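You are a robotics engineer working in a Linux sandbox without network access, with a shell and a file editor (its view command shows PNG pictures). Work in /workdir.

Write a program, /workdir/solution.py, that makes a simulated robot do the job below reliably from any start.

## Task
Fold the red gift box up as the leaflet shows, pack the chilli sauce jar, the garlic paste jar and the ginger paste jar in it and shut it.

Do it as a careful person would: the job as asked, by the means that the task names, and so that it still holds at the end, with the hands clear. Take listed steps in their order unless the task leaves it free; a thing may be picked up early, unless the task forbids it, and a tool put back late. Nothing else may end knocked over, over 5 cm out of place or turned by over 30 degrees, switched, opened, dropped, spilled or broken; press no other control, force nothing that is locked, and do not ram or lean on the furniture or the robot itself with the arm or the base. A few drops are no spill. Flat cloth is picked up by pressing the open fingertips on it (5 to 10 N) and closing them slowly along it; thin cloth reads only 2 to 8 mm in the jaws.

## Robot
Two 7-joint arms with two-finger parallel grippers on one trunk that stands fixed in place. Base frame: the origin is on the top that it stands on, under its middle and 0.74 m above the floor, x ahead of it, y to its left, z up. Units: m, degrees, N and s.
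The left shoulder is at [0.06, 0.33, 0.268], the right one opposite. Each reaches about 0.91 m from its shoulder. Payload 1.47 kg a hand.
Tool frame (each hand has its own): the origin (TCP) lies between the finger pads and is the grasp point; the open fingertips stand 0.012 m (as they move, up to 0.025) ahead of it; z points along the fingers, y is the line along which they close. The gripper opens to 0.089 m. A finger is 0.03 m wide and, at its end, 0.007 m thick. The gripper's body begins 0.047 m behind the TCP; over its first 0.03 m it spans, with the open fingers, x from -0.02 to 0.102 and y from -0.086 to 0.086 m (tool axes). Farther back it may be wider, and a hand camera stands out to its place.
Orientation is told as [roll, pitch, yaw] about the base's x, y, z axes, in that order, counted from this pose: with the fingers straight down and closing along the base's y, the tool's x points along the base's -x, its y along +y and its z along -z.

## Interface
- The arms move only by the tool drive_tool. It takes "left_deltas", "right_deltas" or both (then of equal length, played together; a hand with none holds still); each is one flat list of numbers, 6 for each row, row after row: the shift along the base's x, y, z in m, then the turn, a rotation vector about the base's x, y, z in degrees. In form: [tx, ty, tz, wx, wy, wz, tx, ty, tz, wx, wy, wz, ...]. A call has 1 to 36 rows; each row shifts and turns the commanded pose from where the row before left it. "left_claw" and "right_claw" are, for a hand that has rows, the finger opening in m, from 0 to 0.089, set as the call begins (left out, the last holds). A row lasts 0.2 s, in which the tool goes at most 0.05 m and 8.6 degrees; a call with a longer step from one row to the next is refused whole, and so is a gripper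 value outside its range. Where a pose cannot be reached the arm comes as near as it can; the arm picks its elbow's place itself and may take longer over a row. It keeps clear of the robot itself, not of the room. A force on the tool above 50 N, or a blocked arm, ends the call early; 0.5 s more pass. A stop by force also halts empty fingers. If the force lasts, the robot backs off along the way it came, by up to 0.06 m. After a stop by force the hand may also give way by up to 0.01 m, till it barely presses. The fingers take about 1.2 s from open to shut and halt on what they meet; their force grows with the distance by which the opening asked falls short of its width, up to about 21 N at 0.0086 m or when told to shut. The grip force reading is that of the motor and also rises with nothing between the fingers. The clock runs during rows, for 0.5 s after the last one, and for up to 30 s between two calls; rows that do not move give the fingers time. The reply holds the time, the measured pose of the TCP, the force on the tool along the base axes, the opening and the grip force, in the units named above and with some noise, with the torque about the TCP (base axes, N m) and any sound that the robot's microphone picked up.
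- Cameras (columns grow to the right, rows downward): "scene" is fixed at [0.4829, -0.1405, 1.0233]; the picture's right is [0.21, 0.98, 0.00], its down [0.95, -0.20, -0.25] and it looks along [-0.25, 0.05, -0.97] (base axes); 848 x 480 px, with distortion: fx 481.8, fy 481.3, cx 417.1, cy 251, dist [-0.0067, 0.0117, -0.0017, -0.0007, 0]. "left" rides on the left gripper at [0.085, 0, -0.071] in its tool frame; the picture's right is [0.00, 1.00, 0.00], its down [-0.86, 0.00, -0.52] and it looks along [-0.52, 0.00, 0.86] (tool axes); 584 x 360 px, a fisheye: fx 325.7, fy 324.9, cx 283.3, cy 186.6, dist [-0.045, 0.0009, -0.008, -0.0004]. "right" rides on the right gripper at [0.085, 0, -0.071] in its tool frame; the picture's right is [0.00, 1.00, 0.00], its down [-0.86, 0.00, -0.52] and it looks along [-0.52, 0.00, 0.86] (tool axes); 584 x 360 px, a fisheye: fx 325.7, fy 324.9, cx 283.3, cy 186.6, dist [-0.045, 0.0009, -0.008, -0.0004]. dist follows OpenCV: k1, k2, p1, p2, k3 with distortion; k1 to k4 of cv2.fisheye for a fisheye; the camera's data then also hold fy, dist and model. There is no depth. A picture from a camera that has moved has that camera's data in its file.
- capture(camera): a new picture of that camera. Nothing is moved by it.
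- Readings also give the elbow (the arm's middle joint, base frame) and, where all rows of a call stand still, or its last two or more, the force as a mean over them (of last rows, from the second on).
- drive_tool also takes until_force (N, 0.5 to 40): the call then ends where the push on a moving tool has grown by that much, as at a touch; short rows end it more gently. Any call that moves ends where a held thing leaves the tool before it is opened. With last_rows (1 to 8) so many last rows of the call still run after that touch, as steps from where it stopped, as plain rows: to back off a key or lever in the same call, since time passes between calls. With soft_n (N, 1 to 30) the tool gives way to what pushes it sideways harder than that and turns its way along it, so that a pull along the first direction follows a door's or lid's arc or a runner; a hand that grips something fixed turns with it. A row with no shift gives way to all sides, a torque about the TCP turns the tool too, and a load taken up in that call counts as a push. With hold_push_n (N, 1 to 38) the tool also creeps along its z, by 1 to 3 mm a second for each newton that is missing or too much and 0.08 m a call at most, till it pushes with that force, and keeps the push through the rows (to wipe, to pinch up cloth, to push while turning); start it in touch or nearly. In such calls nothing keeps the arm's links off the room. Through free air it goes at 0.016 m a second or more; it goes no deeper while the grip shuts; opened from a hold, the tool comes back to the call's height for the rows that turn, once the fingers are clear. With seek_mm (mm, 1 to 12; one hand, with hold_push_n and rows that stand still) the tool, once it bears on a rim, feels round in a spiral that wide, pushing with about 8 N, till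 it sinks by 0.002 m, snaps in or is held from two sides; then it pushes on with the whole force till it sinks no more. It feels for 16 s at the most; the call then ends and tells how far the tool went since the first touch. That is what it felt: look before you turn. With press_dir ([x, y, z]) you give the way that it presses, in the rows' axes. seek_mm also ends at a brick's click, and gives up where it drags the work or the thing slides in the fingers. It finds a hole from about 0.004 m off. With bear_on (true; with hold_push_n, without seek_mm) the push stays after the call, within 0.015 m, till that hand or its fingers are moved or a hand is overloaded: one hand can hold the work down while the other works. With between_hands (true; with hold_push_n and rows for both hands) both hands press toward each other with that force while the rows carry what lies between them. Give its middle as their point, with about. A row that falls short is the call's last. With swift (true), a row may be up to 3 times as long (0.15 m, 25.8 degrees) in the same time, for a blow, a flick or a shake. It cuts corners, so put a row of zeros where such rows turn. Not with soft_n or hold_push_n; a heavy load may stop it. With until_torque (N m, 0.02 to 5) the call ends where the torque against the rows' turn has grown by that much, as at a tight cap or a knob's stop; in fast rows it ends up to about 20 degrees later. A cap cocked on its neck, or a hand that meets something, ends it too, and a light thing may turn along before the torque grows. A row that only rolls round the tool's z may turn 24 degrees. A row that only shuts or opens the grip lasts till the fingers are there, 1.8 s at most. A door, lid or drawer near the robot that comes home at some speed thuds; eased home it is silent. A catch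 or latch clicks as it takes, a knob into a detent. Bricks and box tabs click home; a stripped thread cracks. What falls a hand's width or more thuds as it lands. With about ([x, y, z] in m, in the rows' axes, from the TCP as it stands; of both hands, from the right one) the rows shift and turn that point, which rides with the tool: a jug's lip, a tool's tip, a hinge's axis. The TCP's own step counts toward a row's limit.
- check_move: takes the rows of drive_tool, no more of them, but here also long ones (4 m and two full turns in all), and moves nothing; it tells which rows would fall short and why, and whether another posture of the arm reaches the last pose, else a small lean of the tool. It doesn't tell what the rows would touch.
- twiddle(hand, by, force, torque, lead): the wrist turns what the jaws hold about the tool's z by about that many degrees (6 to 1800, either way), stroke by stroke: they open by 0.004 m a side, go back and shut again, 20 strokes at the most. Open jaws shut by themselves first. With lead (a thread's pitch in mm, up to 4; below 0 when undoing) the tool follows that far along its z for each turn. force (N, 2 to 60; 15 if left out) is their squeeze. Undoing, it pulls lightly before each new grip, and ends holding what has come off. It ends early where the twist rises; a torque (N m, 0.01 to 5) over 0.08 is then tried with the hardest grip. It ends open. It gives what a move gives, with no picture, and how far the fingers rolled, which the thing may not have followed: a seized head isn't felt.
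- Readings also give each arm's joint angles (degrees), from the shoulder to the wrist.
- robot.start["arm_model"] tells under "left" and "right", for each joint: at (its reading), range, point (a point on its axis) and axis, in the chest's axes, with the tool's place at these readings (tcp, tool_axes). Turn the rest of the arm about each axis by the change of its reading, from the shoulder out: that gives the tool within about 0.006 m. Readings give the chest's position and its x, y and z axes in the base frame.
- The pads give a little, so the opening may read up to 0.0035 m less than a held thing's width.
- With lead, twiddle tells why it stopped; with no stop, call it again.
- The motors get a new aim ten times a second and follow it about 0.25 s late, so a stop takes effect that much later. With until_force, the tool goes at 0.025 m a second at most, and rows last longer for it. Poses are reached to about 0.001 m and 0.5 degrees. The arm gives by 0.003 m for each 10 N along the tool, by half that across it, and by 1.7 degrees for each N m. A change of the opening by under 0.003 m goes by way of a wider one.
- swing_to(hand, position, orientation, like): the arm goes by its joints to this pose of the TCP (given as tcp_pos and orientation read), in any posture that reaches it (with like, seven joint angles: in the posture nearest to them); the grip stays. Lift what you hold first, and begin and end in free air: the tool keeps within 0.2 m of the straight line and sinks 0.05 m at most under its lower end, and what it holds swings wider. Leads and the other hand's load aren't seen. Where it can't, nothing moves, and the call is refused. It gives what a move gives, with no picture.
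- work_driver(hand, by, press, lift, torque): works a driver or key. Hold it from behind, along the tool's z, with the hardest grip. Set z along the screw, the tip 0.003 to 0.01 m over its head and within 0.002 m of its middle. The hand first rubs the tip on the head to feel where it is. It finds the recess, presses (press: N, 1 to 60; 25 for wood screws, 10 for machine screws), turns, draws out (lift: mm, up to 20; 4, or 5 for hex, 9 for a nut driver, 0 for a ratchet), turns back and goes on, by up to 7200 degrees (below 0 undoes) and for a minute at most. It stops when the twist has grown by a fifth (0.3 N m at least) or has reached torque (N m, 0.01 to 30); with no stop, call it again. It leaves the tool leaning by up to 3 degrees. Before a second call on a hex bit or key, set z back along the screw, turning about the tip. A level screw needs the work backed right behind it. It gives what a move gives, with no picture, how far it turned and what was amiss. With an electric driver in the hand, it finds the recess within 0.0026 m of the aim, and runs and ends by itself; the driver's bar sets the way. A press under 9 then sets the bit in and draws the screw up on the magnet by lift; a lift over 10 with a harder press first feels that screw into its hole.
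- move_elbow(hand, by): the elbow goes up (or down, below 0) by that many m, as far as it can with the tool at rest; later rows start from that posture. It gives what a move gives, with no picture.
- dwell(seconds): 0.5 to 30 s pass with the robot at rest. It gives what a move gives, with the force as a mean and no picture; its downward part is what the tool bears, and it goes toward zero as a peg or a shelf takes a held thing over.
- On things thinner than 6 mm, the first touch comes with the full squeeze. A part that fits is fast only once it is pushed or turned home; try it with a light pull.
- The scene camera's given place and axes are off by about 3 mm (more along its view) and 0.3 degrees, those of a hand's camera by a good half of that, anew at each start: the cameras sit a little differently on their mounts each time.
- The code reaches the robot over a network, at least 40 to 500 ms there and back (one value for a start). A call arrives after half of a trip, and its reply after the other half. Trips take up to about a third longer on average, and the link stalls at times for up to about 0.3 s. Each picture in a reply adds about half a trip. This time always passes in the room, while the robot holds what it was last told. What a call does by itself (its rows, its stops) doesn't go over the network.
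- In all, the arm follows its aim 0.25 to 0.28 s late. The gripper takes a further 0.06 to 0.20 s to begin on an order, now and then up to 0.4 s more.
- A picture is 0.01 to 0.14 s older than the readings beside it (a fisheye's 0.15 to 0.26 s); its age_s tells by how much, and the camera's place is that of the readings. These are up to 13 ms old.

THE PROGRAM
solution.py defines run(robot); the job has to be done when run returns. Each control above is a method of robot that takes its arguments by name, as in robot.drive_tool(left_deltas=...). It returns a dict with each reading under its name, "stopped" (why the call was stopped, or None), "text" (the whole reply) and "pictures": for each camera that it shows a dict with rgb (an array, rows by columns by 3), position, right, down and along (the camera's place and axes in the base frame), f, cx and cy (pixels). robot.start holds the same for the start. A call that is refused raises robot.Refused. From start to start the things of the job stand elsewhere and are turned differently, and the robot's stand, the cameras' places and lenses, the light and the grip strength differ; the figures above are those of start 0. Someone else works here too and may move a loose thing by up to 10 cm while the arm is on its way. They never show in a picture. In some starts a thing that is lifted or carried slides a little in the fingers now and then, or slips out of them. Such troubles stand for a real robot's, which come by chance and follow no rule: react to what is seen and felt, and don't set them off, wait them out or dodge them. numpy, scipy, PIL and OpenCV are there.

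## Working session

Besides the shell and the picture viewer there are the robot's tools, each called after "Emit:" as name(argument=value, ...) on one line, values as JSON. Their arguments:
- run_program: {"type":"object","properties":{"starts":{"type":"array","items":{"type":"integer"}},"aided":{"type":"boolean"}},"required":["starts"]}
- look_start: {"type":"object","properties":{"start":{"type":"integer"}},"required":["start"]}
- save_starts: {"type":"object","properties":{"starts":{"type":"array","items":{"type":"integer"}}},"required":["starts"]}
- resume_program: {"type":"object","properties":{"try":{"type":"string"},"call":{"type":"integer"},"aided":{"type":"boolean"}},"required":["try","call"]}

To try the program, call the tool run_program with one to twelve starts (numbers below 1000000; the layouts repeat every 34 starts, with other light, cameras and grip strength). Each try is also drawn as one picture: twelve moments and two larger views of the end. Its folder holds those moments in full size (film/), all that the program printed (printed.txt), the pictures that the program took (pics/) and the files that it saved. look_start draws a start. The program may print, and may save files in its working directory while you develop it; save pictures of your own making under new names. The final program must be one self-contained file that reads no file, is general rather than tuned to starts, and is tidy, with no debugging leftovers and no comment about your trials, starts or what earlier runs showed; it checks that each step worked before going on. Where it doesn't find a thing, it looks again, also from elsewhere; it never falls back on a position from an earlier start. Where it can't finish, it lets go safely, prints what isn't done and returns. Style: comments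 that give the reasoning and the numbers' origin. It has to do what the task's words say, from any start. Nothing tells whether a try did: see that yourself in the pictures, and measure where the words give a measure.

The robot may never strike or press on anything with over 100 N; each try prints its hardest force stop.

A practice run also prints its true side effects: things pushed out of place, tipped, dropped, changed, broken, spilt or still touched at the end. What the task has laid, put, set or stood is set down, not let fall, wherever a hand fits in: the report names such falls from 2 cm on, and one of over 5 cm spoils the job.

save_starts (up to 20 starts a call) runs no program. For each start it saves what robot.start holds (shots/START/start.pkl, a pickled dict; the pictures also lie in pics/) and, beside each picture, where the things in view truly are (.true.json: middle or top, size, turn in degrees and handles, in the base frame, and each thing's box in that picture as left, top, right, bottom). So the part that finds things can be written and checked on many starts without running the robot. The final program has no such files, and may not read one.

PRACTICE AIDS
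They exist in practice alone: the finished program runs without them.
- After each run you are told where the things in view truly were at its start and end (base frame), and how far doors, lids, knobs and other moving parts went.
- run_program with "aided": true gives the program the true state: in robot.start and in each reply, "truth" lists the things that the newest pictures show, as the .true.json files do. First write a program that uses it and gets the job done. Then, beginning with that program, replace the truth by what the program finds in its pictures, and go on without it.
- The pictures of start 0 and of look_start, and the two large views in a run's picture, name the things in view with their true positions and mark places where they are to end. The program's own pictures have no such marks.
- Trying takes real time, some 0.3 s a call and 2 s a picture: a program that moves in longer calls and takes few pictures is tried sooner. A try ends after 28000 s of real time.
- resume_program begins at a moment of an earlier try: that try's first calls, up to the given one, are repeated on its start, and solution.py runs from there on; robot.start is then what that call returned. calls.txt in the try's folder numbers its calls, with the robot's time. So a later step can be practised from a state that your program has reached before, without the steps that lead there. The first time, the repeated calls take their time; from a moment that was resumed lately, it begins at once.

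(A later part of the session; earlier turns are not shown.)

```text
truly, parts that move: red gift box left inner wall turns from 90 (shut) to 0 (open) degrees: 0 at the start, -0.1 to 109.6 on the way, 90.8 at the end; red gift box left wall top turns from 90 (shut) to 0 (open) degrees: 0 at the start, 0 to 90.9 on the way, 89.5 at the end; red gift box left outer wall turns from 90 (shut) to 0 (open) degrees: -0 at the start, -0 to 90.4 on the way, 89.6 at the end; red gift box left front ear turns from 90 (shut) to 0 (open) degrees: -0 at the start, -32.1 to 168.8 on the way, 89.5 at the end; red gift box right front ear turns from 90 (shut) to 0 (open) degrees: -0 at the start, -32.1 to 168.9 on the way, 89.5 at the end; red gift box front wall turns from 90 (shut) to 0 (open) degrees: 0 at the start, -6.1 to 148.3 on the way, 84.5 at the end; red gift box left back ear turns from 90 (shut) to 0 (open) degrees: 0 at the start, -28.8 to 169.8 on the way, 89.5 at the end; red gift box left lid wing turns from 90 (shut) to 0 (open) degrees: 0 at the start, 0 to 91.5 on the way, 88 at the end
The box is folded, packed with the three jars and shut.

start 181: the program ran to its end; ended at 997 s after 568 calls; force stops 0; side effects: none; picture: runs/094_start181/film.png
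truly, at the start (base frame, m): red gift box middle [0.241, -0.053, 0.002], turned 81.0 degrees; chilli sauce jar middle [0.181, 0.286, 0.02], turned 131.0 degrees; red gift box inside top [0.237, -0.052, 0.003], turned 81.0 degrees; garlic paste jar middle [0.329, 0.294, 0.02], turned 149.0 degrees; ginger paste jar middle [0.164, -0.561, 0.02], turned 145.0 degrees; red gift box left front ear middle [0.31, -0.185, 0.002], turned to -0.0 degrees (shut 90.0, open 0.0); red gift box right inner wall middle [0.271, 0.147, 0.002], turned to 0.0 degrees (shut 90.0, open 0.0); red gift box right front ear middle [0.346, 0.053, 0.002], turned to -0.0 degrees (shut 90.0, open 0.0); red gift box right wall top middle [0.266, 0.112, 0.002], turned to 0.0 degrees (shut 90.0, open 0.0); red gift box right outer wall middle [0.261, 0.076, 0.002], turned to -0.0 degrees (shut 90.0, open 0.0); red gift box front wall middle [0.329, -0.066, 0.002], turned to 0.0 degrees (shut 90.0, open 0.0); red gift box left inner wall middle [0.211, -0.253, 0.002], turned to 0.0 degrees (shut 90.0, open 0.0); red gift box left wall top middle [0.217, -0.218, 0.002], turned to 0.0 degrees (shut 90.0, open 0.0); red gift box left outer wall middle [0.222, -0.183, 0.002], turned to -0.0 degrees (shut 90.0, open 0.0); red gift box right back ear middle [0.172, 0.079, 0.002], turned to 0.0 degrees (shut 90.0, open 0.0); red gift box back wall middle [0.153, -0.04, 0.002], turned to -0.0 degrees (shut 90.0, open 0.0)
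truly, at the end (base frame, m): red gift box middle [0.246, 0.0, 0.002], turned 87.0 degrees; red gift box right wall top middle [0.252, 0.095, 0.067], turned to 80.1 degrees (shut 90.0, open 0.0); red gift box left wall top middle [0.241, -0.095, 0.067], turned to 82.6 degrees (shut 90.0, open 0.0); red gift box right front ear middle [0.287, 0.093, 0.035], turned to 89.5 degrees (shut 90.0, open 0.0); red gift box left front ear middle [0.276, -0.097, 0.035], turned to 89.5 degrees (shut 90.0, open 0.0); red gift box right lid wing middle [0.25, 0.088, 0.04], turned to 88.1 degrees (shut 90.0, open 0.0); red gift box right outer wall middle [0.252, 0.099, 0.034], turned to 89.7 degrees (shut 90.0, open 0.0); red gift box right inner wall middle [0.252, 0.092, 0.036], turned to 100.1 degrees (shut 90.0, open 0.0); red gift box left lid wing middle [0.24, -0.087, 0.04], turned to 88.7 degrees (shut 90.0, open 0.0); red gift box left outer wall middle [0.241, -0.098, 0.034], turned to 89.6 degrees (shut 90.0, open 0.0); red gift box left inner wall middle [0.241, -0.091, 0.035], turned to 97.1 degrees (shut 90.0, open 0.0); red gift box front wall middle [0.306, -0.003, 0.034], turned to 83.5 degrees (shut 90.0, open 0.0); red gift box tuck flap middle [0.3, -0.003, 0.033], turned to 88.3 degrees (shut 90.0, open 0.0); red gift box lid middle [0.246, 0.0, 0.064], turned to 91.2 degrees (shut 90.0, open 0.0); red gift box back wall middle [0.191, 0.004, 0.034], turned to 91.2 degrees (shut 90.0, open 0.0)
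truly, parts that move: red gift box left front ear turns from 90 (shut) to 0 (open) degrees: -0 at the start, -19.1 to 172 on the way, 89.5 at the end; red gift box right inner wall turns from 90 (shut) to 0 (open) degrees: 0 at the start, 0 to 121.6 on the way, 100.1 at the end; red gift box right front ear turns from 90 (shut) to 0 (open) degrees: -0 at the start, -19.1 to 168.4 on the way, 89.5 at the end; red gift box right wall top turns from 90 (shut) to 0 (open) degrees: 0 at the start, -0.5 to 82.1 on the way, 80.1 at the end; red gift box right outer wall turns from 90 (shut) to 0 (open) degrees: -0 at the start, -0.2 to 90.4 on the way, 89.7 at the end; red gift box front wall turns from 90 (shut) to 0 (open) degrees: 0 at the start, -4.9 to 143.6 on the way, 83.5 at the end; red gift box left inner wall turns from 90 (shut) to 0 (open) degrees: 0 at the start, -0.1 to 109.8 on the way, 97.1 at the end; red gift box left wall top turns from 90 (shut) to 0 (open) degrees: 0 at the start, 0 to 91.1 on the way, 82.6 at the end
The box is folded, packed with the three jars and shut.

start 182: the program ran to its end; ended at 1061 s after 500 calls; force stops 0; side effects: none; picture: runs/094_start182/film.png
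truly, at the start (base frame, m): red gift box middle [0.219, -0.043, 0.002], turned 60.0 degrees; chilli sauce jar middle [0.256, 0.339, 0.02], turned 80.0 degrees; red gift box inside top [0.215, -0.041, 0.003], turned 60.0 degrees; garlic paste jar middle [0.296, 0.213, 0.02], turned -113.0 degrees; ginger paste jar middle [0.28, -0.372, 0.02], turned -31.0 degrees; red gift box front wall middle [0.295, -0.088, 0.002], turned to 0.0 degrees (shut 90.0, open 0.0); red gift box right front ear middle [0.355, 0.017, 0.002], turned to -0.0 degrees (shut 90.0, open 0.0); red gift box right inner wall middle [0.32, 0.132, 0.002], turned to 0.0 degrees (shut 90.0, open 0.0); red gift box left front ear middle [0.234, -0.191, 0.002], turned to -0.0 degrees (shut 90.0, open 0.0); red gift box right wall top middle [0.302, 0.101, 0.002], turned to 0.0 degrees (shut 90.0, open 0.0); red gift box right outer wall middle [0.284, 0.07, 0.002], turned to -0.0 degrees (shut 90.0, open 0.0); red gift box left outer wall middle [0.153, -0.156, 0.002], turned to -0.0 degrees (shut 90.0, open 0.0); red gift box left wall top middle [0.135, -0.187, 0.002], turned to 0.0 degrees (shut 90.0, open 0.0); red gift box right back ear middle [0.203, 0.105, 0.002], turned to 0.0 degrees (shut 90.0, open 0.0); red gift box left inner wall middle [0.117, -0.218, 0.002], turned to 0.0 degrees (shut 90.0, open 0.0); red gift box back wall middle [0.141, 0.002, 0.002], turned to -0.0 degrees (shut 90.0, open 0.0)
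truly, at the end (base frame, m): red gift box right wall top middle [0.249, 0.097, 0.067], turned to 77.8 degrees (shut 90.0, open 0.0); red gift box left wall top middle [0.245, -0.094, 0.067], turned to 87.0 degrees (shut 90.0, open 0.0); red gift box right front ear middle [0.283, 0.096, 0.034], turned to 89.6 degrees (shut 90.0, open 0.0); red gift box left front ear middle [0.279, -0.094, 0.034], turned to 89.6 degrees (shut 90.0, open 0.0); red gift box right lid wing middle [0.248, 0.089, 0.04], turned to 88.0 degrees (shut 90.0, open 0.0); red gift box right inner wall middle [0.249, 0.094, 0.036], turned to 102.4 degrees (shut 90.0, open 0.0); red gift box right outer wall middle [0.25, 0.1, 0.034], turned to 89.8 degrees (shut 90.0, open 0.0); red gift box left lid wing middle [0.244, -0.086, 0.04], turned to 88.0 degrees (shut 90.0, open 0.0); red gift box left outer wall middle [0.245, -0.097, 0.034], turned to 89.6 degrees (shut 90.0, open 0.0); red gift box left inner wall middle [0.246, -0.09, 0.035], turned to 93.4 degrees (shut 90.0, open 0.0); red gift box lid middle [0.247, 0.002, 0.064], turned to 91.2 degrees (shut 90.0, open 0.0); red gift box front wall middle [0.306, 0.0, 0.034], turned to 86.3 degrees (shut 90.0, open 0.0); red gift box tuck flap middle [0.301, 0.0, 0.033], turned to 88.4 degrees (shut 90.0, open 0.0); red gift box back wall middle [0.192, 0.003, 0.034], turned to 91.2 degrees (shut 90.0, open 0.0)
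truly, parts that move: red gift box front wall turns from 90 (shut) to 0 (open) degrees: 0 at the start, -5.5 to 147.3 on the way, 86.3 at the end; red gift box right front ear turns from 90 (shut) to 0 (open) degrees: -0 at the start, -27.9 to 170.8 on the way, 89.6 at the end; red gift box right inner wall turns from 90 (shut) to 0 (open) degrees: 0 at the start, 0 to 114.2 on the way, 102.4 at the end; red gift box left front ear turns from 90 (shut) to 0 (open) degrees: -0 at the start, -27.9 to 170.2 on the way, 89.6 at the end; red gift box right wall top turns from 90 (shut) to 0 (open) degrees: 0 at the start, -0.4 to 80.4 on the way, 77.8 at the end; red gift box right outer wall turns from 90 (shut) to 0 (open) degrees: -0 at the start, -0.2 to 90.4 on the way, 89.8 at the end; red gift box left outer wall turns from 90 (shut) to 0 (open) degrees: -0 at the start, -0.1 to 90.4 on the way, 89.6 at the end; red gift box left wall top turns from 90 (shut) to 0 (open) degrees: 0 at the start, 0 to 89.7 on the way, 87 at the end
The box is folded, packed with the three jars and shut.
```

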